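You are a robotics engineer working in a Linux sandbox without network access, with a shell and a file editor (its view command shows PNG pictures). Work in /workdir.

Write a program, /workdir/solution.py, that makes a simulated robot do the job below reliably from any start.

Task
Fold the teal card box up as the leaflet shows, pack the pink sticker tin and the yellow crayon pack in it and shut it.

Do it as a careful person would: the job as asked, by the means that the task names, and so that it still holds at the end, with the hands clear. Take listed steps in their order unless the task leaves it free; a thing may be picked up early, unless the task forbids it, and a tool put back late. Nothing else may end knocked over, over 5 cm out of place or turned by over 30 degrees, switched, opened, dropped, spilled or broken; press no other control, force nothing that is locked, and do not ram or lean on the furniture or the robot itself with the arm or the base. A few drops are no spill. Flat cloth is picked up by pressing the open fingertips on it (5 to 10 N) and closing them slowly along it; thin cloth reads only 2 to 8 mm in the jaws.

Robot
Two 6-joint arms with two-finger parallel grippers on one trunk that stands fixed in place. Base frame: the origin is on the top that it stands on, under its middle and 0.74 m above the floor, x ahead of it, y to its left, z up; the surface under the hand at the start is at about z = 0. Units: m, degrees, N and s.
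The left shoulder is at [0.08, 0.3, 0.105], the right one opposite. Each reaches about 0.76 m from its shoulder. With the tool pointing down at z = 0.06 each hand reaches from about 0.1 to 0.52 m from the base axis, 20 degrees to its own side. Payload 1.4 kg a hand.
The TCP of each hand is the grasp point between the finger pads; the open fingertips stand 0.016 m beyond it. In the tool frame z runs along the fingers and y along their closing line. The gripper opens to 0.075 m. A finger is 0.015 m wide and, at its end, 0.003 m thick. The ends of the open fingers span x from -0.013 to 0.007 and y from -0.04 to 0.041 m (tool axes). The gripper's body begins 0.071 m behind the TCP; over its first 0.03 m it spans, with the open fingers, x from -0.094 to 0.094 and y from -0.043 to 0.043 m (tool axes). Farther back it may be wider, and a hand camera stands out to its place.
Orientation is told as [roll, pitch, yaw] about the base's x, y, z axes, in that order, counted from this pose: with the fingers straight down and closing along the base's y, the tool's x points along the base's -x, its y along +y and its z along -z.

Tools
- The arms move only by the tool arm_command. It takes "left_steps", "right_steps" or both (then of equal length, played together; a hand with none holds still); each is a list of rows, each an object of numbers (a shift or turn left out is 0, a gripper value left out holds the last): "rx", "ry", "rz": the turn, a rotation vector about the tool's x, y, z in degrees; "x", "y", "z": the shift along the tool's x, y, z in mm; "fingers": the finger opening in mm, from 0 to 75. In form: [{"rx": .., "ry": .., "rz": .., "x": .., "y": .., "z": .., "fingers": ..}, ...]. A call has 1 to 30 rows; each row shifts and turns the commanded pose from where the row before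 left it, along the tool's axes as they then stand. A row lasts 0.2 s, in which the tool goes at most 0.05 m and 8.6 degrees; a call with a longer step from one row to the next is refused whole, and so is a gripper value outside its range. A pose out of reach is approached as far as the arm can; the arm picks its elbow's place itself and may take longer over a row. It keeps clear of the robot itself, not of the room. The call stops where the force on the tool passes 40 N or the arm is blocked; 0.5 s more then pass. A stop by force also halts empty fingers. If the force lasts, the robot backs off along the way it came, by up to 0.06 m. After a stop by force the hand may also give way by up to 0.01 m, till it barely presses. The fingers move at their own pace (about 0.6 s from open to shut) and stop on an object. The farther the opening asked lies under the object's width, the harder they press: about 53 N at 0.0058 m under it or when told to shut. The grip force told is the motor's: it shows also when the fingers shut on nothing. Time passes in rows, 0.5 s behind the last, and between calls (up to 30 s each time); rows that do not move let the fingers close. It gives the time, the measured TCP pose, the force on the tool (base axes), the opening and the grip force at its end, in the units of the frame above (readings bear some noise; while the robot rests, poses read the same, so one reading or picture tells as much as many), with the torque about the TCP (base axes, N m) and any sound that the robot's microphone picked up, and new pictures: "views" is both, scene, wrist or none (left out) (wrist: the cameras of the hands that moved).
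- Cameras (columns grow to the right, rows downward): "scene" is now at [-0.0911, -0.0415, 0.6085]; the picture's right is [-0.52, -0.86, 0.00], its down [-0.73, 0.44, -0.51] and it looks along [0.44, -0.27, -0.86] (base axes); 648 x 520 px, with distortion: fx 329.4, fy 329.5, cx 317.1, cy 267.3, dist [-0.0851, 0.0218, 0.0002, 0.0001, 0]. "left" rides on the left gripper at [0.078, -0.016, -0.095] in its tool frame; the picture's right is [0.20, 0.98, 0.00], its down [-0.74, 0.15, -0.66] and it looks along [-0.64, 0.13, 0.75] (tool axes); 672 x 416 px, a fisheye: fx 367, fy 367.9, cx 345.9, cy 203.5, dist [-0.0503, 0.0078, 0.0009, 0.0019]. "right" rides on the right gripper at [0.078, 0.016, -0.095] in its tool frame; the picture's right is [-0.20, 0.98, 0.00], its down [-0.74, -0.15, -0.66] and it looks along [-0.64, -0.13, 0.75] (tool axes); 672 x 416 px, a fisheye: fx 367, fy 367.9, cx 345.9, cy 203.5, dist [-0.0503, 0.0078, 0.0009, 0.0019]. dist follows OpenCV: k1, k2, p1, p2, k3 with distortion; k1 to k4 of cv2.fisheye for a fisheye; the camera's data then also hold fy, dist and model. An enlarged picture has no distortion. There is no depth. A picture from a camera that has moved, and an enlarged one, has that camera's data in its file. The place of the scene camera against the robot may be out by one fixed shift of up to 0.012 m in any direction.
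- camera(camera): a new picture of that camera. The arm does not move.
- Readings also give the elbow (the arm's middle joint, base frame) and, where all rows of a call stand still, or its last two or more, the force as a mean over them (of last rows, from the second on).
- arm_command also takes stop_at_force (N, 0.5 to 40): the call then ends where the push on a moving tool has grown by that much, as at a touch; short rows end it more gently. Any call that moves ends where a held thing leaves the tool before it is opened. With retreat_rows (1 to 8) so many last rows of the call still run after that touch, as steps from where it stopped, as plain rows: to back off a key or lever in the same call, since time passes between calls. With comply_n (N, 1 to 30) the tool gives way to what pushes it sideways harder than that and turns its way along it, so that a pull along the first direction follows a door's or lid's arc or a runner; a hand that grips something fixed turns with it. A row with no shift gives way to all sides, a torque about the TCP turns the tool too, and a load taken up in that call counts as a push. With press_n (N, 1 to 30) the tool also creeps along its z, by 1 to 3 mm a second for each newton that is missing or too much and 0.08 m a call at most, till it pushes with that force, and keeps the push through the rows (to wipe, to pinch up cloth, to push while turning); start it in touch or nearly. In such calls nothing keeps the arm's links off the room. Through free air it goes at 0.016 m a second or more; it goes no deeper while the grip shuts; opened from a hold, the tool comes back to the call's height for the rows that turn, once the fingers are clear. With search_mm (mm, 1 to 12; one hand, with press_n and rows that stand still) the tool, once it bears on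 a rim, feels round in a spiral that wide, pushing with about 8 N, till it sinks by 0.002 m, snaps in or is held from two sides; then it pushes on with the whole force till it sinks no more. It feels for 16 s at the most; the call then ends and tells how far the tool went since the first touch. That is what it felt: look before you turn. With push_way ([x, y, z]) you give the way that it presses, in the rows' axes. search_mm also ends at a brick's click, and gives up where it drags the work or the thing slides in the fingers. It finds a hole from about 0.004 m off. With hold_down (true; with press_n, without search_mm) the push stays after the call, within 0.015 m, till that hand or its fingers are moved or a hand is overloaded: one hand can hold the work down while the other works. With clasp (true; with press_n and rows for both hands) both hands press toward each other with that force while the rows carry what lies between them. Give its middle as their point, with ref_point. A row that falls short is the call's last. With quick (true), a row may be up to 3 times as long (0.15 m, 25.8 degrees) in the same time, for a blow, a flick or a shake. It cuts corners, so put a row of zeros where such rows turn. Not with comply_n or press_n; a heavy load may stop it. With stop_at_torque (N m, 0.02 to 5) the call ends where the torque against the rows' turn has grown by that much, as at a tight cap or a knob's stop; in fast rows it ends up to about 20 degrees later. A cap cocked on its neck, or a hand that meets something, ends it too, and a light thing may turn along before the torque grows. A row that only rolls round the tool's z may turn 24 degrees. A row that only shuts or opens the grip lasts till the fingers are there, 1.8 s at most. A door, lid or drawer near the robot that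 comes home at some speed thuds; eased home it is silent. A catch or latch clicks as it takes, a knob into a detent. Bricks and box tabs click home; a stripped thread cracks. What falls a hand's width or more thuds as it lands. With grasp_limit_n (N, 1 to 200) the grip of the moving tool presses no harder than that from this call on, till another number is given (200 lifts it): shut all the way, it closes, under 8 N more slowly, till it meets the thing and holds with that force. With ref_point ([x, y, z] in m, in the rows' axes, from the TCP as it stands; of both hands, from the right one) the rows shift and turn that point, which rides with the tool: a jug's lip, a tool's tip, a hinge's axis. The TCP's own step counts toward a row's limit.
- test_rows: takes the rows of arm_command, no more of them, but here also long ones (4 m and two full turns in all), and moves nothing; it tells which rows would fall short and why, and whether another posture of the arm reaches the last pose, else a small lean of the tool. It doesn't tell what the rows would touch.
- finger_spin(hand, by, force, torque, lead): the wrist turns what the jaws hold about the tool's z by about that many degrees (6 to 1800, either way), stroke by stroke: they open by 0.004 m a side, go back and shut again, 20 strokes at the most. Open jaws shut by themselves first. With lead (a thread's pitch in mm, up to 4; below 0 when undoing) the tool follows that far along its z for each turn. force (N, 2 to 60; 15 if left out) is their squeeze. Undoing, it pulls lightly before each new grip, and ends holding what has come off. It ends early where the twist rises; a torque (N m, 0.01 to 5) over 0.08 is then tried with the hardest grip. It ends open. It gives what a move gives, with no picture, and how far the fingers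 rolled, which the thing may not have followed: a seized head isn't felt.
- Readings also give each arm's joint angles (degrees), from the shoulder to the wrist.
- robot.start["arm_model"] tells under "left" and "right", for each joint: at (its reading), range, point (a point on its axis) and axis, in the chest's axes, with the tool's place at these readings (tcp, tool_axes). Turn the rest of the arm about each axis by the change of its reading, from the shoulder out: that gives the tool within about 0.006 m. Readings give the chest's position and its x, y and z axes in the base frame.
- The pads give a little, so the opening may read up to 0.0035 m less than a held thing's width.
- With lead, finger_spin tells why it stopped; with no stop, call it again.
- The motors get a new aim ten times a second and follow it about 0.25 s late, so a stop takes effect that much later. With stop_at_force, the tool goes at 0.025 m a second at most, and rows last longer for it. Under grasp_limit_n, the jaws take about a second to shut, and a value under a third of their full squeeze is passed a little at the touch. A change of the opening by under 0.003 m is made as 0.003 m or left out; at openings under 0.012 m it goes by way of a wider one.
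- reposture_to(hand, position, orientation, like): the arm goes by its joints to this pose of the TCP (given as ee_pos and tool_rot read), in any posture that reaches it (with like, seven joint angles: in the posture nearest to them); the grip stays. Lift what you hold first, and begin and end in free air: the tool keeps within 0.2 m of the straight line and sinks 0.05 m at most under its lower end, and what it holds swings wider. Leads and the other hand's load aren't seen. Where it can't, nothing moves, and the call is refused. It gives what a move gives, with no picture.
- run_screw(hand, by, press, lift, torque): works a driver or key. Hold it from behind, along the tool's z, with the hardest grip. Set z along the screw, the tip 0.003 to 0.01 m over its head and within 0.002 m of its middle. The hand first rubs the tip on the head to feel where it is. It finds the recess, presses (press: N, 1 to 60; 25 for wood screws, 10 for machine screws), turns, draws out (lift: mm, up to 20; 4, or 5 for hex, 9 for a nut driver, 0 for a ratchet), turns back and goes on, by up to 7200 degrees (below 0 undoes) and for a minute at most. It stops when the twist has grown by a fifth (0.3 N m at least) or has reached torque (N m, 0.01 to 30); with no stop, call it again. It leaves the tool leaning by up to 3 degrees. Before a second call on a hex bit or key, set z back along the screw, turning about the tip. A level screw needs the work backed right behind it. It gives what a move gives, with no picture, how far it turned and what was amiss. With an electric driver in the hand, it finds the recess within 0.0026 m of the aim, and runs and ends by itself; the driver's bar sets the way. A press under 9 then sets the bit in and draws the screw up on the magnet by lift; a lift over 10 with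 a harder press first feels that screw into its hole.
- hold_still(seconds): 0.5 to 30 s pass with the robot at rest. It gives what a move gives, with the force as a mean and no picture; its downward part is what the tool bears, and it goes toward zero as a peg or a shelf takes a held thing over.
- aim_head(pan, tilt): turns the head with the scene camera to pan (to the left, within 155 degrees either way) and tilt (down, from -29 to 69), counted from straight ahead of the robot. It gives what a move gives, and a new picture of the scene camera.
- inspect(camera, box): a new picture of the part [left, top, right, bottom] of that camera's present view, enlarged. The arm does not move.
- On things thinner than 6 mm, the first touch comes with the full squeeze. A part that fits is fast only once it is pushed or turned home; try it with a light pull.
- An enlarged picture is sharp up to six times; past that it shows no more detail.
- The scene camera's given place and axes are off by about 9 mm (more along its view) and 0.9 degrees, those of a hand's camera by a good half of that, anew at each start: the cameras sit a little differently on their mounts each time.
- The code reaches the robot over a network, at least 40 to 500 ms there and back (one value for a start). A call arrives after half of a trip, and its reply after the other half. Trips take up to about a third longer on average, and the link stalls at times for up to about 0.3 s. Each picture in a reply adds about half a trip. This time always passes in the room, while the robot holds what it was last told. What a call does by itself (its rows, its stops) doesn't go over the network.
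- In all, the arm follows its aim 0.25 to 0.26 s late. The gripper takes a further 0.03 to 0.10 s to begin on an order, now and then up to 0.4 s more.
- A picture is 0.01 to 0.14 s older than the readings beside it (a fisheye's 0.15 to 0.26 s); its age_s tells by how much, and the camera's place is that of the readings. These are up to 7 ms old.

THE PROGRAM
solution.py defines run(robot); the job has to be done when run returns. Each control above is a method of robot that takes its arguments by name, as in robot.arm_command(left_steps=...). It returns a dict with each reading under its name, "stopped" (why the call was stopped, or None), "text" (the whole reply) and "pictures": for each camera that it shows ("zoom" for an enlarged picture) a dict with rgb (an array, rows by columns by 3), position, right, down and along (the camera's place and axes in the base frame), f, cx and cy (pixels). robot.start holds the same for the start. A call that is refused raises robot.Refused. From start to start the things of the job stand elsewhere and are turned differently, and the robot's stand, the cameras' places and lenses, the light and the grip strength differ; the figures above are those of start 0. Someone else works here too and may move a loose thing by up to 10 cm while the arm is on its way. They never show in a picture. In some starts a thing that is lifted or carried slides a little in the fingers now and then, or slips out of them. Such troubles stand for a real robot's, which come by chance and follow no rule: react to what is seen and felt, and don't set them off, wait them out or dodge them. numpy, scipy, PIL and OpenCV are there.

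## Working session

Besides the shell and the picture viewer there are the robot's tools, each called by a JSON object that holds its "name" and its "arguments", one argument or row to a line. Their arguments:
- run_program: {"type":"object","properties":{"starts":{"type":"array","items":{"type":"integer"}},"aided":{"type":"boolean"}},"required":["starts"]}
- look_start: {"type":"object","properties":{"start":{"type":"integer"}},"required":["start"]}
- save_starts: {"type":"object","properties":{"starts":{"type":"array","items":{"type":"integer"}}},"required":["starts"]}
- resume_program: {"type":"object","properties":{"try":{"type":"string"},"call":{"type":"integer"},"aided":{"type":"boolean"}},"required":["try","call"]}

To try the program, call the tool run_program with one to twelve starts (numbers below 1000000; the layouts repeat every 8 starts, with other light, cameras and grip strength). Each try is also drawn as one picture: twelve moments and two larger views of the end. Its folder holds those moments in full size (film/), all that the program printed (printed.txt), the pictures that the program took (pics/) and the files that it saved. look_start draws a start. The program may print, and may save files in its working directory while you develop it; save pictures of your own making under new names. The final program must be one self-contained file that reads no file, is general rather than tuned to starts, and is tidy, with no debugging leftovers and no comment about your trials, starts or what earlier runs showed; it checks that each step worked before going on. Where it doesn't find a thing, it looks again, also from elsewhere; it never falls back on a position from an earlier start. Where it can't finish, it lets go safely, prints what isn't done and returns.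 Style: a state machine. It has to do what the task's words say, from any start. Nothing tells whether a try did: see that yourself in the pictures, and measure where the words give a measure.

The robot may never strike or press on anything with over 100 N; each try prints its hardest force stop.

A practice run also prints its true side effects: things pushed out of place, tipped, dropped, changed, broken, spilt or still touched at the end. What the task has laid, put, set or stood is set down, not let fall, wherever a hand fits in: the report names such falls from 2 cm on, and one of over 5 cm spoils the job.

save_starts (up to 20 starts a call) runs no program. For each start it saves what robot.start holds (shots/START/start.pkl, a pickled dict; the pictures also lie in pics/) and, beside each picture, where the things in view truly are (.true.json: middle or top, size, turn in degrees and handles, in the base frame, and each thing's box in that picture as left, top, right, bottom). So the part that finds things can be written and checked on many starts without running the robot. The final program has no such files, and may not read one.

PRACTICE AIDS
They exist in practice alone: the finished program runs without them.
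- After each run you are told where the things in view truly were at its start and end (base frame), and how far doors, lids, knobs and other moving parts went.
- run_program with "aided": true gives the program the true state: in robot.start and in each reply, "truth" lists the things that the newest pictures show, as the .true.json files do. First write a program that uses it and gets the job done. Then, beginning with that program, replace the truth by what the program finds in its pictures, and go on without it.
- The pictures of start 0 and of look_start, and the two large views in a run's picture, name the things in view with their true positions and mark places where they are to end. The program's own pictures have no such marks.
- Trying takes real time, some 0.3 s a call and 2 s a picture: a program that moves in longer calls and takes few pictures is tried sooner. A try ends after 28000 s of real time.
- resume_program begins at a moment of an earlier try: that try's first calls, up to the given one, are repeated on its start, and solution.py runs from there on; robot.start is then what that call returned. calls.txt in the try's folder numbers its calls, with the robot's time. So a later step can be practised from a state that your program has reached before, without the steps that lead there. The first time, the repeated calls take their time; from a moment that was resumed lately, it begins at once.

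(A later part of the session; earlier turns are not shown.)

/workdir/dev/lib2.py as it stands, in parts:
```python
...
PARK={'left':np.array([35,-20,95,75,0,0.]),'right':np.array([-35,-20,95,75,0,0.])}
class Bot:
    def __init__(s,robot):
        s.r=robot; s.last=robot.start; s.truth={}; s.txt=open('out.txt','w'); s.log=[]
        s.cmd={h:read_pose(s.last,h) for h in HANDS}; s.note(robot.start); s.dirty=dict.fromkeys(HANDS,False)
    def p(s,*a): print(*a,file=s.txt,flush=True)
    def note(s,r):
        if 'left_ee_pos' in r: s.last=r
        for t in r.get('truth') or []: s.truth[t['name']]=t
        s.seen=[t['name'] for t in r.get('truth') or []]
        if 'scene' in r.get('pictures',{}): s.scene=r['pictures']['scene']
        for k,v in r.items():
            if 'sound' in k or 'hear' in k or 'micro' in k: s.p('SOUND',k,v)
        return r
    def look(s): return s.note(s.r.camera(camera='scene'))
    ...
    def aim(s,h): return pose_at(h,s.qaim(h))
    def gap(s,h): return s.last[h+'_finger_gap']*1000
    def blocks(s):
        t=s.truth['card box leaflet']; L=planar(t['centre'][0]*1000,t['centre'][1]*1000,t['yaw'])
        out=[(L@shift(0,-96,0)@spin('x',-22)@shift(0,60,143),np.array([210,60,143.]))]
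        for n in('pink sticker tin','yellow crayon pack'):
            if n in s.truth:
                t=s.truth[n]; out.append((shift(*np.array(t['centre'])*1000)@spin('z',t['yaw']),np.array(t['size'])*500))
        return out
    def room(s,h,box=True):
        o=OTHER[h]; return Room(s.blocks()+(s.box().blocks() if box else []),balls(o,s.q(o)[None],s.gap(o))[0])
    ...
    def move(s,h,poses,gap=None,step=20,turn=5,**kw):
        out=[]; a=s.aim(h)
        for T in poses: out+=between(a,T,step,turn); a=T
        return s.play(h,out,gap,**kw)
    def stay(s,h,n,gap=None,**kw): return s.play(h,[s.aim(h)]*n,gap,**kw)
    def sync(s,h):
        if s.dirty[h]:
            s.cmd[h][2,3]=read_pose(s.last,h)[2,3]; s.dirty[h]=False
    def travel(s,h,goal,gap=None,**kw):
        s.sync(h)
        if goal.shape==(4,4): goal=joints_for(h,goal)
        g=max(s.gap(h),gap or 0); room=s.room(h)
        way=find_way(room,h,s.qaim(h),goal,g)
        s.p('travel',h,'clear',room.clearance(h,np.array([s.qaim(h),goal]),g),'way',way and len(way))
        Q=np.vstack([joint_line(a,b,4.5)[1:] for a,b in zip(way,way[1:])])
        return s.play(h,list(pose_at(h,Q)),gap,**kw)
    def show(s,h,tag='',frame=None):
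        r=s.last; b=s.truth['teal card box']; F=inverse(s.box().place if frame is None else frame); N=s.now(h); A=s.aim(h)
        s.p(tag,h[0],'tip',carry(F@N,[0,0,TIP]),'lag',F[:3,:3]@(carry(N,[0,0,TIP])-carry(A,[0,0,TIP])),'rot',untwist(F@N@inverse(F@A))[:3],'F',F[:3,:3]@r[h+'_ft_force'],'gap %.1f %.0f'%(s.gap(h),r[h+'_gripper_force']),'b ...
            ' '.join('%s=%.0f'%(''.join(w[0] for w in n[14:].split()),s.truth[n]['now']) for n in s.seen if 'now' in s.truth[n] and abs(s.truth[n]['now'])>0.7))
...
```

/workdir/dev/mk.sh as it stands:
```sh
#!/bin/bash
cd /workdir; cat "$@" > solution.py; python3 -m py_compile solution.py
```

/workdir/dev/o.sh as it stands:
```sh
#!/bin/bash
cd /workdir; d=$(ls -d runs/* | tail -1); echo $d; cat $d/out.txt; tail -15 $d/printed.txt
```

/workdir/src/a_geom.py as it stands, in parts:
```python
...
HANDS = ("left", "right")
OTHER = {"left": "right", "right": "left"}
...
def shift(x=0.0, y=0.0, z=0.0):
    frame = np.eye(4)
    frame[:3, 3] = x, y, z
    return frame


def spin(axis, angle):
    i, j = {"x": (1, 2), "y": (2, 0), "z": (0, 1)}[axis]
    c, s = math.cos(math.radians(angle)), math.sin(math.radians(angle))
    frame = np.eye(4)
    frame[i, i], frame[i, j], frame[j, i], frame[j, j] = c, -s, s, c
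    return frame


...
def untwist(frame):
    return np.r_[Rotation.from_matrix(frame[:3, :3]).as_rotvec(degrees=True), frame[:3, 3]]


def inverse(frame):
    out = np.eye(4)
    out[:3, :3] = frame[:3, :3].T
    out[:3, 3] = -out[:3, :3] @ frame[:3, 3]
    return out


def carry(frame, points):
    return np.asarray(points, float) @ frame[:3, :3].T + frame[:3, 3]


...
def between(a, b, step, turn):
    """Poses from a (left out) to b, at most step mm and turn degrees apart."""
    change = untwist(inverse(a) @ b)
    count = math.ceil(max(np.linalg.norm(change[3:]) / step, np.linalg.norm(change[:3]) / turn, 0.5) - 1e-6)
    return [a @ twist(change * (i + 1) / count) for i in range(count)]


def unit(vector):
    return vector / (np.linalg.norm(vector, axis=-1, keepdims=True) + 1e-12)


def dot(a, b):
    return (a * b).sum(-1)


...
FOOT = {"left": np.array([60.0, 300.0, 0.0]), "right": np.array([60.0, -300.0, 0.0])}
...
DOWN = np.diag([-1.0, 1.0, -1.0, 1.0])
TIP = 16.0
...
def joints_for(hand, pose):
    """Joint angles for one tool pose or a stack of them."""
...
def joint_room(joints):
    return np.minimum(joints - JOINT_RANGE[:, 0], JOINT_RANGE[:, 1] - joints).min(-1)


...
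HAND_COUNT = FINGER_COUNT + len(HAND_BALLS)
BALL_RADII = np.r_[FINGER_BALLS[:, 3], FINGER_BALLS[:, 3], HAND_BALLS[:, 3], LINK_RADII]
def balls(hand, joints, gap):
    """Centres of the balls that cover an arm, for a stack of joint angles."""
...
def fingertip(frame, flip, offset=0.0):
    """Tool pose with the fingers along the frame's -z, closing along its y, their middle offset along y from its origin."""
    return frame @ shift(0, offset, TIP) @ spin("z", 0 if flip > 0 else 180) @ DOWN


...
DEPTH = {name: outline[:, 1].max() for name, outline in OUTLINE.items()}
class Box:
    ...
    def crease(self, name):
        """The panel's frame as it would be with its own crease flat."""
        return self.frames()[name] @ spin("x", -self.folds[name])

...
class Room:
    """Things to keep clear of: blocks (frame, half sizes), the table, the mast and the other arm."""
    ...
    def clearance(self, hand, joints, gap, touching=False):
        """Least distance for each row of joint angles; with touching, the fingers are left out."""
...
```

```bash
/workdir/dev/o.sh
```

```text
runs/015_start6
travel left clear [36.1 24.7] way 2
hold l tip [-19.2 191.    3.5] lag [0.9 0.9 0. ] rot [ 0.2 -0.   0. ] F [ 1.4  1.6 13.4] gap 0.0 43 box [228, -127, 2] 1.0 0 rs=36
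STOP right [('right hand out of reach, approached as far as the arm can', 'row 6 (row 6: joint 4 at its end (1 is at the shoulder); short by 0.012 m and 4.0 degrees)')] None
top 90 r tip [30.3  2.7 43.5] lag [ 0.3 -1.8 -0.5] rot [-0.2  0.1 -0.1] F [-1.9  2.4  0.1] gap 0.0 44 box [228, -127, 2] 1.0 0 rs=28
  corr r tip [30.3  4.2 44.2] lag [ 0.6 -2.  -0.3] rot [-0.   0.1  0. ] F [ 1.  -1.3 -0.7] gap 0.0 44 box [228, -127, 2] 1.0 0 rs=28
  corr r tip [29.4  4.8 44.4] lag [ 0.1 -1.7  0. ] rot [0.1 0.1 0. ] F [ 0.1 -0.7 -0. ] gap 0.0 44 box [228, -127, 2] 1.0 0 rs=28
SET r tip [31.  46.5 14. ] lag [ 1.  -4.4  0.7] rot [-0.3 -0.2 -0.2] F [ 0.7 -5.8  0.4] gap 0.0 44 box [228, -127, 2] 1.0 0 rs=17
STOP right [('right hand out of reach, approached as far as the arm can', 'row 3 (row 3: joint 4 at its end (1 is at the shoulder); short by 0.016 m and 0.0 degrees)')] None
top 90 r tip [31.1 16.6 45.3] lag [ 1.1 10.1  1.3] rot [ 2.  -0.6  0.5] F [-0.5  4.9 -0.5] gap 0.0 44 box [221, -128, 2] 0.0 0 rs=68
  corr r tip [31.1 11.7 46.7] lag [ 2.  16.8  4. ] rot [ 3.5 -1.3  0.8] F [1.3 5.5 3.9] gap 0.0 44 box [221, -128, 2] 0.0 0 rs=73
  corr r tip [30.8 11.2 46.3] lag [ 2.5 22.4  6.3] rot [ 5.2 -1.6  1. ] F [1.5 6.3 8.5] gap 0.0 44 box [221, -128, 2] 0.0 0 rs=73
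SET r tip [30.4 51.8 14.3] lag [0.4 0.9 1. ] rot [ 0.1 -0.1 -0. ] F [ 1.8 -2.8 -0. ] gap 0.0 44 box [221, -128, 2] 0.0 0 rs=40
STOP right [('right hand out of reach, approached as far as the arm can', 'row 3 (row 3: joint 4 at its end (1 is at the shoulder); short by 0.017 m and 0.0 degrees)')] None
top 120 r tip [30.2  1.9 47.7] lag [ 0.2 19.6  8.4] rot [ 5.3 -0.6  0.4] F [0.7 5.  9.1] gap 0.0 43 box [214, -128, 2] -2.0 0 rs=85
  corr r tip [ 27.8 -22.4  36.4] lag [-2.1 13.5  5.3] rot [ 3.7 -0.   0.1] F [0.1 2.8 1.5] gap 0.0 44 box [214, -128, 2] -2.0 0 rs=114
  corr r tip [ 29.7 -22.   37.2] lag [-2.5  8.2  3. ] rot [ 2.4  0.5 -0.1] F [ 0.7 -0.4 -1.1] gap 0.0 44 box [213, -128, 2] -2.0 0 rs=111
SET r tip [29.7 43.5 26.4] lag [-0.3  0.3  1. ] rot [ 0.4  0.3 -0.3] F [ 0.8 -3.4 -1.4] gap 0.0 44 box [212, -128, 2] -2.0 0 rs=57
top 150 r tip [ 27.5 -24.6  29.5] lag [-2.5  9.9  5.3] rot [2.8 0.4 0.1] F [-1.   2.4  3.2] gap 0.0 44 box [212, -128, 2] -2.0 0 rs=131
  corr r tip [ 28.1 -28.1  26.7] lag [-4.3 15.5  7.6] rot [4.4 0.6 0.3] F [-1.   3.7  6. ] gap 0.0 44 box [212, -128, 2] -2.0 0 rs=136 rfe=-1 rbe=-1
  corr r tip [ 28.1 -29.5  26.2] lag [-6.  19.4  9.3] rot [5.4 0.5 0.3] F [-0.7  4.3  6.1] gap 0.0 44 box [212, -128, 2] -2.0 0 rs=137 rfe=-3 rbe=-3
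SET r tip [29.8 33.  36.8] lag [-0.2  0.3  1.8] rot [ 0.6  0.  -0.3] F [ 0.4 -2.5 -0.7] gap 0.0 44 box [212, -128, 2] -2.0 0 rs=72 rfe=-1 rbe=-1
top 178 r tip [ 26.8 -22.3  19.3] lag [-3.2 18.9 15. ] rot [ 5.8 -0.3  0. ] F [-0.4  3.3  9.7] gap 0.0 43 box [212, -128, 2] -2.0 0 rs=137 rfe=-3 rbe=-3
  corr r tip [ 28.2 -24.2  16.8] lag [-5.  34.5 26.8] rot [10.9 -0.6  0.2] F [-0.5  4.1 17.7] gap 0.0 44 box [212, -128, 2] -2.0 0 rs=140 rfe=-6 rbe=-6
  corr r tip [ 29.8 -29.   13.4] lag [-5.3 44.  34.4] rot [14.4 -0.9 -0.2] F [ 0.2  9.  18.2] gap 0.0 44 box [210, -128, 2] -3.0 0 rs=142 rfe=-10 rbe=-10
SET r tip [28.9 21.1 42.5] lag [-1.1  0.1  1.5] rot [ 0.6  0.4 -0.3] F [-0.3 -0.8 -1.1] gap 0.0 44 box [204, -128, 2] -4.0 0 rs=80 rfe=-1 rbe=-1
top 178 r tip [ 27.5 -22.5  19.4] lag [-2.5 18.7 15.1] rot [ 5.9 -0.2  0.3] F [-0.5  0.9  9. ] gap 0.0 44 box [204, -128, 2] -4.0 0 rs=138 rfe=-3 rbe=-3
  corr r tip [ 28.3 -24.9  16.8] lag [-4.1 33.5 26.8] rot [11.3 -1.1  0.5] F [-0.8  3.1 17.7] gap 0.0 43 box [204, -128, 2] -4.0 0 rs=140 rfe=-7 rbe=-7
  corr r tip [ 29.5 -27.6  13.7] lag [-4.9 44.4 34.7] rot [15.  -1.2  0.2] F [ 0.3 10.6 17.7] gap 0.0 44 box [203, -128, 2] -4.0 0 rs=143 rfe=-11 rbe=-11
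SET r tip [28.6 20.7 42.9] lag [-1.4 -0.4  1.9] rot [ 0.3  0.3 -0.3] F [ 1.2 -2.4 -0.4] gap 0.0 44 box [200, -128, 2] -5.0 0 rs=88 rfe=-13 rbe=-14
```

```bash
cd /workdir && cat > dev/p1.py <<'E'

def pinch_pose(F,x,a,gap,lean,flip,z=0):
    return fingertip(F@shift(x,-a,1.5+z)@spin('x',lean),flip,gap/2)
def best_pair(b,works,holds,gap,skip=()):
    box=b.box(); room=Room(b.blocks()+box.blocks(skip)); full=Room(b.blocks()+box.blocks())
    W=[]
    for h,poses,cost,info in works:
        q=joints_for(h,np.array(poses))
        if joint_room(q).min()<2: continue
        c=room.clearance(h,q,gap,True).min(); W.append((min(c,25)-cost,c,h,q,info,cost))
    W.sort(key=lambda w:-w[0]); b.p('works',len(W),[(round(w[1]),w[2][0],w[4]) for w in W[:4]])
    if holds is None: return W[0][2],W[0][4],None
    H={}
    for h in HANDS:
        T=np.array([t for t,_ in holds]); cost=np.array([c for _,c in holds]); q=joints_for(h,T); c=full.clearance(h,q,0,True); k=np.argsort(-(np.minimum(c,25)-cost))[:80]
        H[h]=(T[k],q[k],c[k],cost[k],balls(h,q[k],0))
    best=None
    for sc,c,h,q,info,cw in W[:25]:
        T,qh,ch,cost,B=H[OTHER[h]]; A=balls(h,q,gap); ra=np.tile(BALL_RADII,len(q)); A=A.reshape(-1,3)
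        d=(np.sqrt(np.maximum(dot(B,B)[...,None]+dot(A,A)-2*B@A.T,0))-BALL_RADII[:,None]-ra).min((1,2))-10
        s=np.minimum(np.minimum(np.minimum(d,ch),c),25)-cost-cw; k=s.argmax()
        if best is None or s[k]>best[0]: best=(s[k],h,info,T[k],(c,ch[k],d[k]))
    b.p('chosen',best[0],best[1],best[2],np.array(best[4]),carry(inverse(box.place)@best[3],[0,0,TIP]))
    return best[1:4]
def hold_options(box,spots):
    out=[]
    for u,v,c in spots:
        for yaw in range(0,360,30):
            for t,ct in((13.6,0),(28,3),(0,2)):
                out.append((fingertip(box.place@shift(u,v,3)@spin('z',yaw)@spin('y',-t),1),c+ct))
    return out
def hold(b,h,T,N=18):
    b.travel(h,shift(z=30)@T,0); b.move(h,[shift(z=5)@T]); b.stay(h,7,press_n=N,hold_down=True); b.show(h,'hold')
def unhold(b,h):
    b.move(h,[shift(z=25)@b.aim(h)],step=8); b.sync(h)
def park(b,h): b.travel(h,PARK[h])
def lift_edge(b,n,xs,P=18,N=20,top=30):
    F=b.box().crease(n); L=DEPTH[n]; a=7; g=min(75,L+a+7)
    h,(flip,x),_=best_pair(b,[(h,[pinch_pose(F,x,a,g,l,flip) for l in(-2,top)],abs(x-np.mean(xs))*.05,(flip,x)) for h in HANDS for flip in(1,-1) for x in xs],None,g)
    park(b,OTHER[h])
    b.travel(h,pinch_pose(F,x,a,g,-2,flip,35),g); b.move(h,[pinch_pose(F,x,a,g,-2,flip,5)])
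    b.stay(h,6,press_n=N); b.stay(h,4,0,press_n=N,grasp_limit_n=P); b.show(h,'pinch',F); g=b.gap(h); z=carry(inverse(F)@b.aim(h),[0,0,TIP])[2]-1.5
    b.move(h,[pinch_pose(F,x,a,g,top,flip,z+1.5)],turn=7,press_n=N*.8,push_way=unit(F[:3,:3]@[0,.25,-1])); b.show(h,'roll',F)
    b.stay(h,2,75,grasp_limit_n=200); b.move(h,[shift(z=30)@b.aim(h)],step=10); b.sync(h); b.look(); b.show(h,'SET',F)
def over_pose(F,L,x,th,lean,rho,flip,gap,e,bite=0):
    R=spin('x',lean)@spin('y',rho)
    if th<90+lean: tip=carry(spin('x',th),[x,L-bite,-1.5])+carry(spin('x',lean),[0,0,-e])
    else: tip=carry(spin('x',th),[x,L-e-bite,-1.5])
    return fingertip(F@shift(*tip)@R,flip,-gap/2)
def fold_over(b,n,xs,spots,top=150,N=18,slow=False,lean0=None):
    box=b.box(); F=box.crease(n); L=DEPTH[n]; th0=box.folds[n]; g=50
    def path(x,lean,rho,flip,ths,bite=0): return [over_pose(F,L,x,t,np.interp(t,[60,150],[lean,min(lean/2,-8)]),rho,flip,g,min(13,L*math.sin(math.radians(th0))),bite*np.interp(t,[45,90],[1,0])) for t in ths]
    works=[(h,path(x,lean,rho,flip,[th0,50,90,130,170]),abs(x-np.mean(xs))*.03+abs(rho)*.15+(30+lean)*.6,(x,lean,rho,flip)) for h in HANDS for flip in(1,-1) for x in xs for lean in(lean0 or (-30,-22,-15)) for rho in(-25,-12,0,12,25)]
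    h,o,T=best_pair(b,works,hold_options(box,spots),g,(n,))
    start=path(*o,[th0],-6)[0]
    b.travel(h,shift(z=25)@start,g); hold(b,OTHER[h],T); b.move(h,[start]); b.show(h,'start',F)
    ths=np.arange(th0,top+1,(top-th0)/18)
    if slow:
        for t in ths: b.move(h,path(*o,[t],4)); b.show(h,'th %d'%t,F)
    else: b.move(h,path(*o,ths,4)); b.show(h,'over',F)
    if N:
        b.stay(h,8,press_n=N); b.show(h,'press',F); b.stay(h,8,press_n=N+8); b.show(h,'press more',F)
    b.look()
    ths=np.arange(top,50,-10)
    if slow:
        for t in ths: b.move(h,path(*o,[t])); b.show(h,'back %d'%t,F)
    else: b.move(h,path(*o,ths))
    b.move(h,[shift(z=35)@b.aim(h)]); b.sync(h); b.show(h,'SET',F); unhold(b,OTHER[h])
E
cat > dev/e8.py <<'E'
def run(robot):
    b=Bot(robot); b.note(robot.aim_head(pan=-20,tilt=66))
    lift_edge(b,'right side',(-40,0,40))
    fold_over(b,'right side',(-50,-25,0,25,50),[(u,v,abs(v)*.06) for u in(-40,20) for v in(-170,-110,110,170,230)],slow=True)
E
dev/mk.sh src/a_geom.py dev/lib2.py dev/p1.py dev/e8.py
```

```text
(no output)
```

{"name": "run_program", "arguments": {
  "starts": [6],
  "aided": true
}}

```text
start 6: the program ran to its end; ended at 70 s after 50 calls; force stops 0; side effects: none; picture: runs/016_start6/film.png
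truly, at the start (base frame, m): teal card box middle [0.214, -0.122, 0.002], turned 1.0 degrees; pink sticker tin middle [0.169, -0.439, 0.009], turned 30.0 degrees; teal card box inside top [0.214, -0.12, 0.003], turned 1.0 degrees; yellow crayon pack middle [0.328, -0.404, 0.008], turned 32.0 degrees; teal card box right lid wing middle [0.321, 0.099, 0.002], turned to 0.0 degrees (shut 90.0, open 0.0); teal card box lid flap middle [0.211, 0.196, 0.002], turned to 0.0 degrees (shut 90.0, open 0.0); teal card box lid middle [0.212, 0.095, 0.002], turned to 0.0 degrees (shut 90.0, open 0.0); teal card box right back ear middle [0.334, -0.013, 0.002], turned to 0.0 degrees (shut 90.0, open 0.0); card box leaflet middle [0.515, -0.027, 0.133], turned -98.0 degrees; teal card box left lid wing middle [0.102, 0.097, 0.002], turned to 0.0 degrees (shut 90.0, open 0.0); teal card box back wall middle [0.213, -0.011, 0.002], turned to -0.0 degrees (shut 90.0, open 0.0); teal card box inner wall middle [0.216, -0.297, 0.002], turned to -0.0 degrees (shut 90.0, open 0.0); teal card box wall top middle [0.216, -0.265, 0.002], turned to -0.0 degrees (shut 90.0, open 0.0); teal card box left front ear middle [0.095, -0.231, 0.002], turned to -0.0 degrees (shut 90.0, open 0.0); teal card box right side middle [0.335, -0.12, 0.002], turned to -0.0 degrees (shut 90.0, open 0.0); teal card box front wall middle [0.215, -0.232, 0.002], turned to -0.0 degrees (shut 90.0, open 0.0)
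truly, at the end (base frame, m): teal card box middle [0.217, -0.122, 0.002], turned 0.0 degrees; pink sticker tin middle [0.169, -0.439, 0.009], turned 30.0 degrees; teal card box inside top [0.217, -0.12, 0.003], turned 0.0 degrees; teal card box right side middle [0.313, -0.122, 0.03], turned to 80.4 degrees (shut 90.0, open 0.0); teal card box lid middle [0.216, 0.094, 0.002], turned to 0.1 degrees (shut 90.0, open 0.0); teal card box back wall middle [0.217, -0.011, 0.002], turned to -0.1 degrees (shut 90.0, open 0.0); teal card box left lid wing middle [0.107, 0.097, 0.002], turned to 0.2 degrees (shut 90.0, open 0.0); teal card box left back ear middle [0.096, -0.015, 0.002], turned to 0.9 degrees (shut 90.0, open 0.0); teal card box right back ear middle [0.315, -0.014, 0.03], turned to -3.9 degrees (shut 90.0, open 0.0); teal card box right front ear middle [0.315, -0.23, 0.03], turned to -3.8 degrees (shut 90.0, open 0.0); teal card box right lid wing middle [0.326, 0.098, 0.002], turned to 0.1 degrees (shut 90.0, open 0.0); teal card box lid flap middle [0.216, 0.195, 0.002], turned to 0.0 degrees (shut 90.0, open 0.0); teal card box front wall middle [0.217, -0.233, 0.002], turned to 0.0 degrees (shut 90.0, open 0.0); teal card box wall top middle [0.217, -0.265, 0.002], turned to -0.0 degrees (shut 90.0, open 0.0); teal card box left side middle [0.096, -0.122, 0.002], turned to 0.0 degrees (shut 90.0, open 0.0); card box leaflet middle [0.515, -0.027, 0.133], turned -98.0 degrees
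truly, parts that move: teal card box right lid wing turns from 90 (shut) to 0 (open) degrees: 0 at the start, 0 to 0.1 on the way, 0.1 at the end; teal card box lid flap turns from 90 (shut) to 0 (open) degrees: 0 at the start, 0 to 0 on the way, 0 at the end; teal card box lid turns from 90 (shut) to 0 (open) degrees: 0 at the start, -0.1 to 5.7 on the way, 0.1 at the end; teal card box right back ear turns from 90 (shut) to 0 (open) degrees: 0 at the start, -16.8 to 0.1 on the way, -3.9 at the end; teal card box left lid wing turns from 90 (shut) to 0 (open) degrees: 0 at the start, 0 to 0.2 on the way, 0.2 at the end; teal card box back wall turns from 90 (shut) to 0 (open) degrees: -0 at the start, -0.1 to 1 on the way, -0.1 at the end; teal card box inner wall turns from 90 (shut) to 0 (open) degrees: -0 at the start, -0 to -0 on the way, -0 at the end; teal card box wall top turns from 90 (shut) to 0 (open) degrees: -0 at the start, -0 to -0 on the way, -0 at the end
```

```bash
/workdir/dev/o.sh
```

```text
runs/016_start6
works 4 [(56, 'r', (-1, 0)), (61, 'r', (-1, -40)), (50, 'r', (-1, 40)), (22, 'r', (1, 40))]
travel left clear [36. 65.] way 2
travel right clear [45.1 34.1] way 3
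pinch r tip [ 2.6 26.3 -4.3] lag [ 2.6 -1.9  0. ] rot [-0.3 -0.1 -0.4] F [-1.3  1.3 19.3] gap 62.6 16 box [214, -122, 2] 1.0 0 
roll r tip [ 2.4 26.7 12.9] lag [2.4 6.2 1.9] rot [ 1.9 -1.1 -0. ] F [-2.2 -7.2 19.6] gap 49.0 0 box [221, -123, 2] 1.0 0 rs=11
SET r tip [ 1.2 21.6 32.6] lag [1.1 1.1 0. ] rot [ 0.1 -0.4  0.1] F [ 0.2 -0.6 -1.6] gap 74.8 0 box [217, -122, 2] 0.0 0 rs=11
works 64 [(27, 'r', (0, -15, 0, -1)), (31, 'r', (-25, -15, 0, -1)), (36, 'r', (-50, -15, 0, -1)), (26, 'r', (-25, -15, 12, -1))]
chosen 5.800000000000001 right (0, -15, 0, -1) [26.6 52.  27.2] [-40. 170.   3.]
travel right clear [10.7 13. ] way 3
travel left clear [65.  29.9] way 2
hold l tip [-40.6 171.8   3.7] lag [-0.6  1.8  0. ] rot [ 0.1 -0.2  0. ] F [ 0.5  0.1 17.8] gap 0.0 44 box [217, -122, 2] 0.0 0 rs=11
start r tip [-0.2 36.5  7.4] lag [-0.2  1.6  0.9] rot [-0.  -0.   0.1] F [-0.2  0.7  1.2] gap 49.6 0 box [217, -122, 2] 0.0 0 rs=11
th 10 r tip [ 0.8 28.5  3.5] lag [ 0.8  3.4 -1.1] rot [ 0.1 -0.   0.2] F [-0.4  2.4  0.4] gap 49.6 0 box [217, -122, 2] 0.0 0 rs=11
th 18 r tip [ 0.3 28.   9.6] lag [ 0.3  4.5 -1.9] rot [0.5 0.2 0.3] F [ 0.3  1.3 -2.1] gap 49.6 0 box [217, -122, 3] 0.0 0 rs=14
th 26 r tip [-0.7 27.8 16.2] lag [-0.7  6.8 -1.9] rot [0.9 0.3 0.4] F [ 1.  -1.2 -1.5] gap 50.0 1 box [217, -122, 7] 0.0 2 rs=16 l=2
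th 34 r tip [-1.9 26.3 22.1] lag [-1.9  8.7 -2.3] rot [1.5 0.5 0.4] F [-1.1  4.8 -0.1] gap 50.0 2 box [217, -122, 11] 0.0 4 rs=19 l=4
th 41 r tip [-2.4 25.5 27. ] lag [-2.4 12.2 -3.1] rot [2.2 0.8 0.5] F [-1.1  4.9 -0.3] gap 50.0 2 box [217, -122, 14] 0.0 5 rs=22 l=5
th 49 r tip [-3.3 24.1 32.4] lag [-3.3 15.4 -3.1] rot [2.8 1.  0.7] F [-1.3  6.1 -0.9] gap 50.0 2 box [217, -121, 16] 0.0 6 rs=26 l=6 bw=1
th 57 r tip [-3.6 21.3 37. ] lag [-3.6 17.9 -3.5] rot [3.4 1.2 1. ] F [-0.8  5.4 -1. ] gap 50.3 2 box [217, -121, 16] 0.0 6 rs=31 l=6 bw=1
th 64 r tip [-4.1 18.6 41.2] lag [-4.1 21.1 -3.5] rot [3.6 1.2 1.1] F [-0.6  6.  -1.8] gap 50.3 3 box [217, -121, 16] 0.0 7 rs=36 l=6 bw=1
th 72 r tip [-4.1 13.  44.5] lag [-4.1 22.  -3.3] rot [4.3 0.9 0.9] F [-2.1  7.2  0.1] gap 50.3 2 box [217, -122, 13] 0.0 5 rs=45 l=4 bw=1 lbe=1
th 80 r tip [-2.9  4.4 48.1] lag [-2.9 19.7 -1.9] rot [4.1 0.6 1. ] F [-1.1  5.6 -0.5] gap 50.0 2 box [217, -122, 9] 0.0 3 rs=56 l=2 bw=1 lbe=1
th 88 r tip [-1.4 -4.7 49.7] lag [-1.4 16.7 -1.5] rot [3.3 0.1 0.9] F [-1.   4.8 -1. ] gap 50.0 2 box [217, -122, 5] 0.0 2 rs=67 l=1 bw=1 lbe=1
th 95 r tip [ -0.4 -13.3  50.4] lag [-0.4 14.4 -0.8] rot [3.  0.2 0.7] F [-0.6  4.8  0.4] gap 50.0 2 box [217, -122, 2] 0.0 0 rs=76 lbe=1
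th 103 r tip [ -0.4 -19.   49.6] lag [-0.4 14.8 -0.5] rot [2.9 0.2 0.6] F [-1.2  5.1  2.6] gap 50.0 2 box [217, -122, 2] 0.0 0 rs=82 lbe=1
th 111 r tip [ -0.5 -23.4  48.3] lag [-0.5 16.5  0.2] rot [3.2 0.2 0.8] F [-1.   4.2  2. ] gap 50.0 2 box [217, -122, 2] 0.0 0 rs=86 lbe=1
th 119 r tip [ -1.3 -29.3  46.1] lag [-1.3 16.3  0.7] rot [3.3 0.1 0.7] F [-1.3  4.3  2. ] gap 50.0 1 box [217, -122, 2] 0.0 0 rs=94 lbe=1
th 126 r tip [ -1.2 -35.9  42.6] lag [-1.2 15.1  0.6] rot [ 3.1 -0.1  1. ] F [-1.   3.2  4.1] gap 50.0 1 box [217, -122, 2] 0.0 0 rs=103 lbe=1
th 134 r tip [ -1.  -41.5  39.6] lag [-1.  14.4  1.8] rot [ 2.8 -0.1  0.6] F [-0.6  3.3  3.5] gap 50.0 1 box [217, -122, 2] 0.0 0 rs=111 lbe=1
th 142 r tip [ -1.1 -47.2  34.4] lag [-1.1 13.   1.4] rot [2.7 0.1 0.8] F [-1.6  4.8  3.4] gap 50.0 2 box [217, -122, 2] 0.0 0 rs=122 lbe=1
th 150 r tip [ -1.3 -50.9  29.4] lag [-1.3 12.9  1.6] rot [ 2.5 -0.2  0.6] F [-0.4  3.5  3. ] gap 50.0 1 box [217, -122, 2] 0.0 0 rs=131 lbe=1
press r tip [  0.2 -51.8  20.4] lag [ 0.2 12.   0.1] rot [ 2.7 -0.3  0.5] F [-2.1  0.2 15.4] gap 49.6 0 box [217, -122, 2] 0.0 0 rs=140 rbe=-7 rfe=-7 lbe=1
press more r tip [  2.5 -51.4  14.5] lag [ 2.4 12.6  0.2] rot [ 3.1 -0.9  0.3] F [-3.3  0.8 25.5] gap 49.6 0 box [217, -122, 2] 0.0 0 rs=144 rbe=-17 rfe=-16 lbe=1
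back 150 r tip [  0.5 -49.1  20.1] lag [ 0.5 14.7 -7.7] rot [ 3.3 -0.7  0.3] F [1.  0.3 3. ] gap 50.0 1 box [217, -122, 2] 0.0 0 rs=138 rbe=-9 rfe=-9 lbe=1
back 140 r tip [ -0.6 -46.6  25.7] lag [-0.6 12.3 -8.8] rot [ 2.6 -0.   0.3] F [2.3 0.5 1.1] gap 50.0 2 box [217, -122, 2] 0.0 0 rs=129 rbe=-4 rfe=-4 lbe=1
back 130 r tip [ -0.6 -42.9  31.4] lag [-0.6 10.1 -9. ] rot [ 2.1 -0.1  0.2] F [ 1.7 -1.  -0.5] gap 50.0 1 box [217, -122, 2] 0.0 0 rs=119 rbe=-4 lbe=1 rfe=-4
back 120 r tip [ -1.1 -37.7  36.6] lag [-1.1  8.6 -8.5] rot [1.7 0.  0.4] F [0.7 1.  0.2] gap 50.0 0 box [217, -122, 2] 0.0 0 rs=109 rbe=-4 lbe=1 rfe=-4
back 110 r tip [ -1.  -31.9  39.9] lag [-1.   6.9 -8.7] rot [0.9 0.2 0.1] F [ 1.3 -0.  -2. ] gap 50.0 1 box [217, -122, 2] 0.0 0 rs=101 rbe=-4 lbe=1 rfe=-4
back 100 r tip [ -0.7 -25.9  41.8] lag [-0.7  5.1 -8.9] rot [0.8 0.3 0.1] F [ 0.5 -1.  -0.6] gap 49.6 1 box [217, -122, 2] 0.0 0 rs=92 rbe=-4 lbe=1 rfe=-4
back 90 r tip [  0.4 -18.9  42.8] lag [ 0.4  3.9 -8.7] rot [0.5 0.  0.1] F [ 1.2 -1.7 -0.8] gap 49.6 0 box [217, -122, 2] 0.0 0 rs=83 rbe=-4 lbe=1 rfe=-4
back 80 r tip [  0.6 -11.   42.5] lag [ 0.6  3.9 -8.3] rot [ 0.3 -0.1  0. ] F [ 2.3 -2.9 -0.9] gap 49.6 0 box [217, -122, 2] 0.0 0 rs=80 rbe=-4 lbe=1 rfe=-4
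back 70 r tip [ 0.6 -3.5 39.8] lag [ 0.6  2.6 -8.8] rot [ 0.2  0.3 -0.1] F [ 0.5 -2.3 -0.7] gap 49.6 0 box [217, -122, 2] 0.0 0 rs=80 rbe=-4 rfe=-4 lbe=1
back 60 r tip [ 1.1  5.6 35.6] lag [ 1.1  2.9 -8.8] rot [-0.   0.  -0.1] F [ 0.4 -1.9 -1.1] gap 49.6 0 box [217, -122, 2] 0.0 0 rs=80 rbe=-4 rfe=-4 lbe=1
SET r tip [ 0.4  5.9 69.8] lag [ 0.4  3.2 -0. ] rot [-0.2 -0.2 -0. ] F [-0.6 -0.5 -1.2] gap 49.6 0 box [217, -122, 2] 0.0 0 rs=80 lbe=1 rbe=-4 rfe=-4
```

```bash
cd /workdir && cat > dev/e9.py <<'E'
def run(robot):
    b=Bot(robot); b.look(); rng=np.random.default_rng(0); out=[]
    park(b,'left'); h='right'
    A=fingertip(shift(200,-110,110),-1)@spin('z',60); b.travel(h,A,50)
    r=robot.reposture_to(hand=h,position=list(b.cmd[h][:3,3]/1000),orientation=list(Rotation.from_matrix(b.cmd[h][:3,:3]@DOWN[:3,:3]).as_euler('xyz',degrees=True))); b.note(r); b.p(r['text']); b.show(h,'repost')
    n=0
    while n<260:
        T=fingertip(shift(rng.uniform(-20,150),rng.uniform(-300,120),rng.uniform(3,60))@spin('x',rng.uniform(-25,25))@spin('y',rng.uniform(-30,25))@spin('z',rng.uniform(0,360)),1)
        P=between(b.cmd[h],T,15,5); q=joints_for(h,np.array(P))
        if joint_room(q).min()<3 or np.abs(np.diff(q,axis=0)).max()>15 or len(P)>30: continue
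        c=Room([]).clearance(h,q,50)
        B=balls(h,q[-1:],50)[0]
        if min((np.hypot(B[:,0],B[:,1])-BALL_RADII).min(),(np.linalg.norm(B[:HAND_COUNT,:2]-FOOT[h][:2],axis=1)-BALL_RADII[:HAND_COUNT]).min()-30)>50: continue
        rows=[dict(zip(('rx','ry','rz','x','y','z'),map(float,untwist(inverse(a)@c)))) for a,c in zip([b.cmd[h]]+P,P)]
        r=robot.test_rows(right_steps=rows); out.append((q,r['text'])); n+=1
        if n<5: b.p(r['text'])
    pickle.dump(out,open('probe.pkl','wb'))
E
dev/mk.sh src/a_geom.py dev/lib2.py dev/p1.py dev/e9.py
```

```text
(no output)
```

{"name": "resume_program", "arguments": {
  "try": "016_start6",
  "call": 50,
  "aided": true
}}

```text
start 6: the program crashed; ended at 70 s after 1 calls; force stops 0; side effects: none; picture: runs/017_start6/film.png
truly, at the start (base frame, m): teal card box middle [0.214, -0.122, 0.002], turned 1.0 degrees; pink sticker tin middle [0.169, -0.439, 0.009], turned 30.0 degrees; teal card box inside top [0.214, -0.12, 0.003], turned 1.0 degrees; yellow crayon pack middle [0.328, -0.404, 0.008], turned 32.0 degrees; teal card box right lid wing middle [0.321, 0.099, 0.002], turned to 0.0 degrees (shut 90.0, open 0.0); teal card box lid flap middle [0.211, 0.196, 0.002], turned to 0.0 degrees (shut 90.0, open 0.0); teal card box lid middle [0.212, 0.095, 0.002], turned to 0.0 degrees (shut 90.0, open 0.0); teal card box right back ear middle [0.334, -0.013, 0.002], turned to 0.0 degrees (shut 90.0, open 0.0); card box leaflet middle [0.515, -0.027, 0.133], turned -98.0 degrees; teal card box left lid wing middle [0.102, 0.097, 0.002], turned to 0.0 degrees (shut 90.0, open 0.0); teal card box back wall middle [0.213, -0.011, 0.002], turned to -0.0 degrees (shut 90.0, open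 0.0); teal card box inner wall middle [0.216, -0.297, 0.002], turned to -0.0 degrees (shut 90.0, open 0.0); teal card box wall top middle [0.216, -0.265, 0.002], turned to -0.0 degrees (shut 90.0, open 0.0); teal card box left front ear middle [0.095, -0.231, 0.002], turned to -0.0 degrees (shut 90.0, open 0.0); teal card box right side middle [0.335, -0.12, 0.002], turned to -0.0 degrees (shut 90.0, open 0.0); teal card box front wall middle [0.215, -0.232, 0.002], turned to -0.0 degrees (shut 90.0, open 0.0)
truly, at the end (base frame, m): teal card box middle [0.217, -0.122, 0.002], turned 0.0 degrees; pink sticker tin middle [0.169, -0.439, 0.009], turned 30.0 degrees; teal card box inside top [0.217, -0.12, 0.003], turned 0.0 degrees; teal card box right side middle [0.313, -0.122, 0.03], turned to 80.4 degrees (shut 90.0, open 0.0); teal card box lid middle [0.216, 0.094, 0.002], turned to 0.1 degrees (shut 90.0, open 0.0); teal card box back wall middle [0.217, -0.011, 0.002], turned to -0.1 degrees (shut 90.0, open 0.0); teal card box left lid wing middle [0.107, 0.097, 0.002], turned to 0.2 degrees (shut 90.0, open 0.0); teal card box left back ear middle [0.096, -0.015, 0.002], turned to 0.9 degrees (shut 90.0, open 0.0); teal card box right back ear middle [0.315, -0.014, 0.03], turned to -3.9 degrees (shut 90.0, open 0.0); teal card box right front ear middle [0.315, -0.23, 0.03], turned to -3.8 degrees (shut 90.0, open 0.0); teal card box right lid wing middle [0.326, 0.098, 0.002], turned to 0.1 degrees (shut 90.0, open 0.0); teal card box lid flap middle [0.216, 0.195, 0.002], turned to 0.0 degrees (shut 90.0, open 0.0); teal card box front wall middle [0.217, -0.233, 0.002], turned to 0.0 degrees (shut 90.0, open 0.0); teal card box wall top middle [0.217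, -0.265, 0.002], turned to -0.0 degrees (shut 90.0, open 0.0); teal card box left side middle [0.096, -0.122, 0.002], turned to 0.0 degrees (shut 90.0, open 0.0); card box leaflet middle [0.515, -0.027, 0.133], turned -98.0 degrees
truly, parts that move: teal card box right lid wing turns from 90 (shut) to 0 (open) degrees: 0 at the start, 0 to 0.1 on the way, 0.1 at the end; teal card box lid flap turns from 90 (shut) to 0 (open) degrees: 0 at the start, 0 to 0 on the way, 0 at the end; teal card box lid turns from 90 (shut) to 0 (open) degrees: 0 at the start, -0.1 to 5.7 on the way, 0.1 at the end; teal card box right back ear turns from 90 (shut) to 0 (open) degrees: 0 at the start, -16.8 to 0.1 on the way, -3.9 at the end; teal card box left lid wing turns from 90 (shut) to 0 (open) degrees: 0 at the start, 0 to 0.2 on the way, 0.2 at the end; teal card box back wall turns from 90 (shut) to 0 (open) degrees: -0 at the start, -0.1 to 1 on the way, -0.1 at the end; teal card box inner wall turns from 90 (shut) to 0 (open) degrees: -0 at the start, -0 to -0 on the way, -0 at the end; teal card box wall top turns from 90 (shut) to 0 (open) degrees: -0 at the start, -0 to -0 on the way, -0 at the end
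Traceback (most recent call last):
  File "solution.py", line 478, in run
    park(b,'left'); h='right'
    ~~~~^^^^^^^^^^
  File "solution.py", line 443, in park
    def park(b,h): b.travel(h,PARK[h])
                   ~~~~~~~~^^^^^^^^^^^
  File "solution.py", line 393, in travel
    g=max(s.gap(h),gap or 0); room=s.room(h)
                                   ~~~~~~^^^
  File "solution.py", line 361, in room
    o=OTHER[h]; return Room(s.blocks()+(s.box().blocks() if box else []),balls(o,s.q(o)[None],s.gap(o))[0])
                            ~~~~~~~~^^
  File "solution.py", line 354, in blocks
    t=s.truth['card box leaflet']; L=planar(t['centre'][0]*1000,t['centre'][1]*1000,t['yaw'])
      ~~~~~~~^^^^^^^^^^^^^^^^^^^^
KeyError: 'card box leaflet'
```

```bash
/workdir/dev/o.sh | cut -c1-700 | grep -v "^truth" | head -60
```

```text
runs/017_start6
    park(b,'left'); h='right'
    ~~~~^^^^^^^^^^
  File "solution.py", line 443, in park
    def park(b,h): b.travel(h,PARK[h])
                   ~~~~~~~~^^^^^^^^^^^
  File "solution.py", line 393, in travel
    g=max(s.gap(h),gap or 0); room=s.room(h)
                                   ~~~~~~^^^
  File "solution.py", line 361, in room
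    o=OTHER[h]; return Room(s.blocks()+(s.box().blocks() if box else []),balls(o,s.q(o)[None],s.gap(o))[0])
                            ~~~~~~~~^^
  File "solution.py", line 354, in blocks
    t=s.truth['card box leaflet']; L=planar(t['centre'][0]*1000,t['centre'][1]*1000,t['yaw'])
      ~~~~~~~^^^^^^^^^^^^^^^^^^^^
KeyError: 'card box leaflet'
```

```bash
cd /workdir && python3 - <<'E'
s=open('dev/lib2.py').read()
s=s.replace("s.truth={}; s.txt","s.truth={'card box leaflet':dict(centre=[0.515,-0.027,0.133],yaw=-98)}; s.txt")
open('dev/lib2.py','w').write(s)
E
dev/mk.sh src/a_geom.py dev/lib2.py dev/p1.py dev/e9.py
```

```text
(no output)
```

{"name": "resume_program", "arguments": {
  "try": "016_start6",
  "call": 50,
  "aided": true
}}

```text
start 6: the program ran to its end; ended at 91 s after 264 calls; force stops 0; side effects: none; picture: runs/018_start6/film.png
truly, at the start (base frame, m): teal card box middle [0.214, -0.122, 0.002], turned 1.0 degrees; pink sticker tin middle [0.169, -0.439, 0.009], turned 30.0 degrees; teal card box inside top [0.214, -0.12, 0.003], turned 1.0 degrees; yellow crayon pack middle [0.328, -0.404, 0.008], turned 32.0 degrees; teal card box right lid wing middle [0.321, 0.099, 0.002], turned to 0.0 degrees (shut 90.0, open 0.0); teal card box lid flap middle [0.211, 0.196, 0.002], turned to 0.0 degrees (shut 90.0, open 0.0); teal card box lid middle [0.212, 0.095, 0.002], turned to 0.0 degrees (shut 90.0, open 0.0); teal card box right back ear middle [0.334, -0.013, 0.002], turned to 0.0 degrees (shut 90.0, open 0.0); card box leaflet middle [0.515, -0.027, 0.133], turned -98.0 degrees; teal card box left lid wing middle [0.102, 0.097, 0.002], turned to 0.0 degrees (shut 90.0, open 0.0); teal card box back wall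 middle [0.213, -0.011, 0.002], turned to -0.0 degrees (shut 90.0, open 0.0); teal card box inner wall middle [0.216, -0.297, 0.002], turned to -0.0 degrees (shut 90.0, open 0.0); teal card box wall top middle [0.216, -0.265, 0.002], turned to -0.0 degrees (shut 90.0, open 0.0); teal card box left front ear middle [0.095, -0.231, 0.002], turned to -0.0 degrees (shut 90.0, open 0.0); teal card box right side middle [0.335, -0.12, 0.002], turned to -0.0 degrees (shut 90.0, open 0.0); teal card box front wall middle [0.215, -0.232, 0.002], turned to -0.0 degrees (shut 90.0, open 0.0)
truly, at the end (base frame, m): teal card box middle [0.217, -0.122, 0.002], turned 0.0 degrees; pink sticker tin middle [0.169, -0.439, 0.009], turned 30.0 degrees; teal card box inside top [0.217, -0.12, 0.003], turned 0.0 degrees; yellow crayon pack middle [0.328, -0.404, 0.008], turned 32.0 degrees; teal card box right side middle [0.313, -0.122, 0.03], turned to 80.4 degrees (shut 90.0, open 0.0); teal card box back wall middle [0.217, -0.011, 0.002], turned to -0.1 degrees (shut 90.0, open 0.0); teal card box left side middle [0.096, -0.122, 0.002], turned to 0.0 degrees (shut 90.0, open 0.0); teal card box front wall middle [0.217, -0.233, 0.002], turned to 0.0 degrees (shut 90.0, open 0.0); teal card box right back ear middle [0.315, -0.014, 0.03], turned to -3.9 degrees (shut 90.0, open 0.0); teal card box left back ear middle [0.096, -0.015, 0.002], turned to 0.9 degrees (shut 90.0, open 0.0); teal card box right front ear middle [0.315, -0.23, 0.03], turned to -3.8 degrees (shut 90.0, open 0.0); teal card box wall top middle [0.217, -0.265, 0.002], turned to -0.0 degrees (shut 90.0, open 0.0); teal card box left front ear middle [0.097, -0.23, 0.002], turned to 0.0 degrees (shut 90.0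, open 0.0); teal card box inner wall middle [0.217, -0.297, 0.002], turned to -0.0 degrees (shut 90.0, open 0.0); teal card box lid middle [0.216, 0.094, 0.002], turned to 0.1 degrees (shut 90.0, open 0.0); teal card box left lid wing middle [0.107, 0.097, 0.002], turned to 0.2 degrees (shut 90.0, open 0.0)
truly, parts that move: teal card box right lid wing turns from 90 (shut) to 0 (open) degrees: 0 at the start, 0 to 0.1 on the way, 0.1 at the end; teal card box lid flap turns from 90 (shut) to 0 (open) degrees: 0 at the start, 0 to 0 on the way, 0 at the end; teal card box lid turns from 90 (shut) to 0 (open) degrees: 0 at the start, 0 to 0.1 on the way, 0.1 at the end; teal card box right back ear turns from 90 (shut) to 0 (open) degrees: 0 at the start, -3.9 to 0 on the way, -3.9 at the end; teal card box left lid wing turns from 90 (shut) to 0 (open) degrees: 0 at the start, 0 to 0.2 on the way, 0.2 at the end; teal card box back wall turns from 90 (shut) to 0 (open) degrees: -0 at the start, -0.1 to -0 on the way, -0.1 at the end; teal card box inner wall turns from 90 (shut) to 0 (open) degrees: -0 at the start, -0 to -0 on the way, -0 at the end; teal card box wall top turns from 90 (shut) to 0 (open) degrees: -0 at the start, -0 to -0 on the way, -0 at the end
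```

```bash
/workdir/dev/o.sh | cut -c1-500 | grep -v "^truth" | head -50
```

```text
runs/018_start6
travel left clear [18.3 65. ] way 2
travel right clear [20.5 61.2] way 2
time_s: 79.4
left_ee_pos: [0.2657, 0.4321, 0.2529]
left_tool_rot: [-1.8, -33.6, 35.2]
left_ft_force: [0.3, 0.0, -1.0]
left_ft_torque: [-0.02, 0.0, -0.02]
left_finger_gap: 0.0
left_gripper_force: 44.0
left_joint angles: [-33.6, -20.2, 0.0, 94.4, 72.2, 89.1, 1.3]
left_elbow: [0.0008, 0.2609, 0.3529]
right_ee_pos: [0.1942, -0.1092, 0.1274]
right_tool_rot: [0.3, -2.3, 117.8]
right_ft_force: [-1.0, -1.0, -1.2]
right_ft_torque: [0.0, 0.03, -0.02]
right_finger_gap: 0.0496
right_gripper_force: 0.0
right_joint angles: [62.3, -4.5, 0.0, 108.0, 75.4, 87.9, -55.5]
right_elbow: [0.0599, -0.3, 0.3681]
chest position: [0.0001, 0.0, 0.1048]
chest axes: [[1.0, 0.0, 0.0], [0.0, 1.0, 0.0], [0.0, 0.0, 1.0]]
head pan, tilt: [-20.1, 66.0]
repost r tip [-17.6  11.3 110.4] lag [-0.6 -0.7  0.4] rot [0.2 0.  0. ] F [-1.  -1.  -1.2] gap 49.6 0 box [217, -122, 2] 0.0 0 rs=80 rbe=-4 lbe=1 rfe=-4
every row is in reach
every row is in reach
every row is in reach
right hand would fall short: row 18, 19, 20, 21, 22 (row 18: the arm would meet the robot's body; short by 0.007 m and 5.0 degrees; no clear posture reaches the last pose from here)
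```

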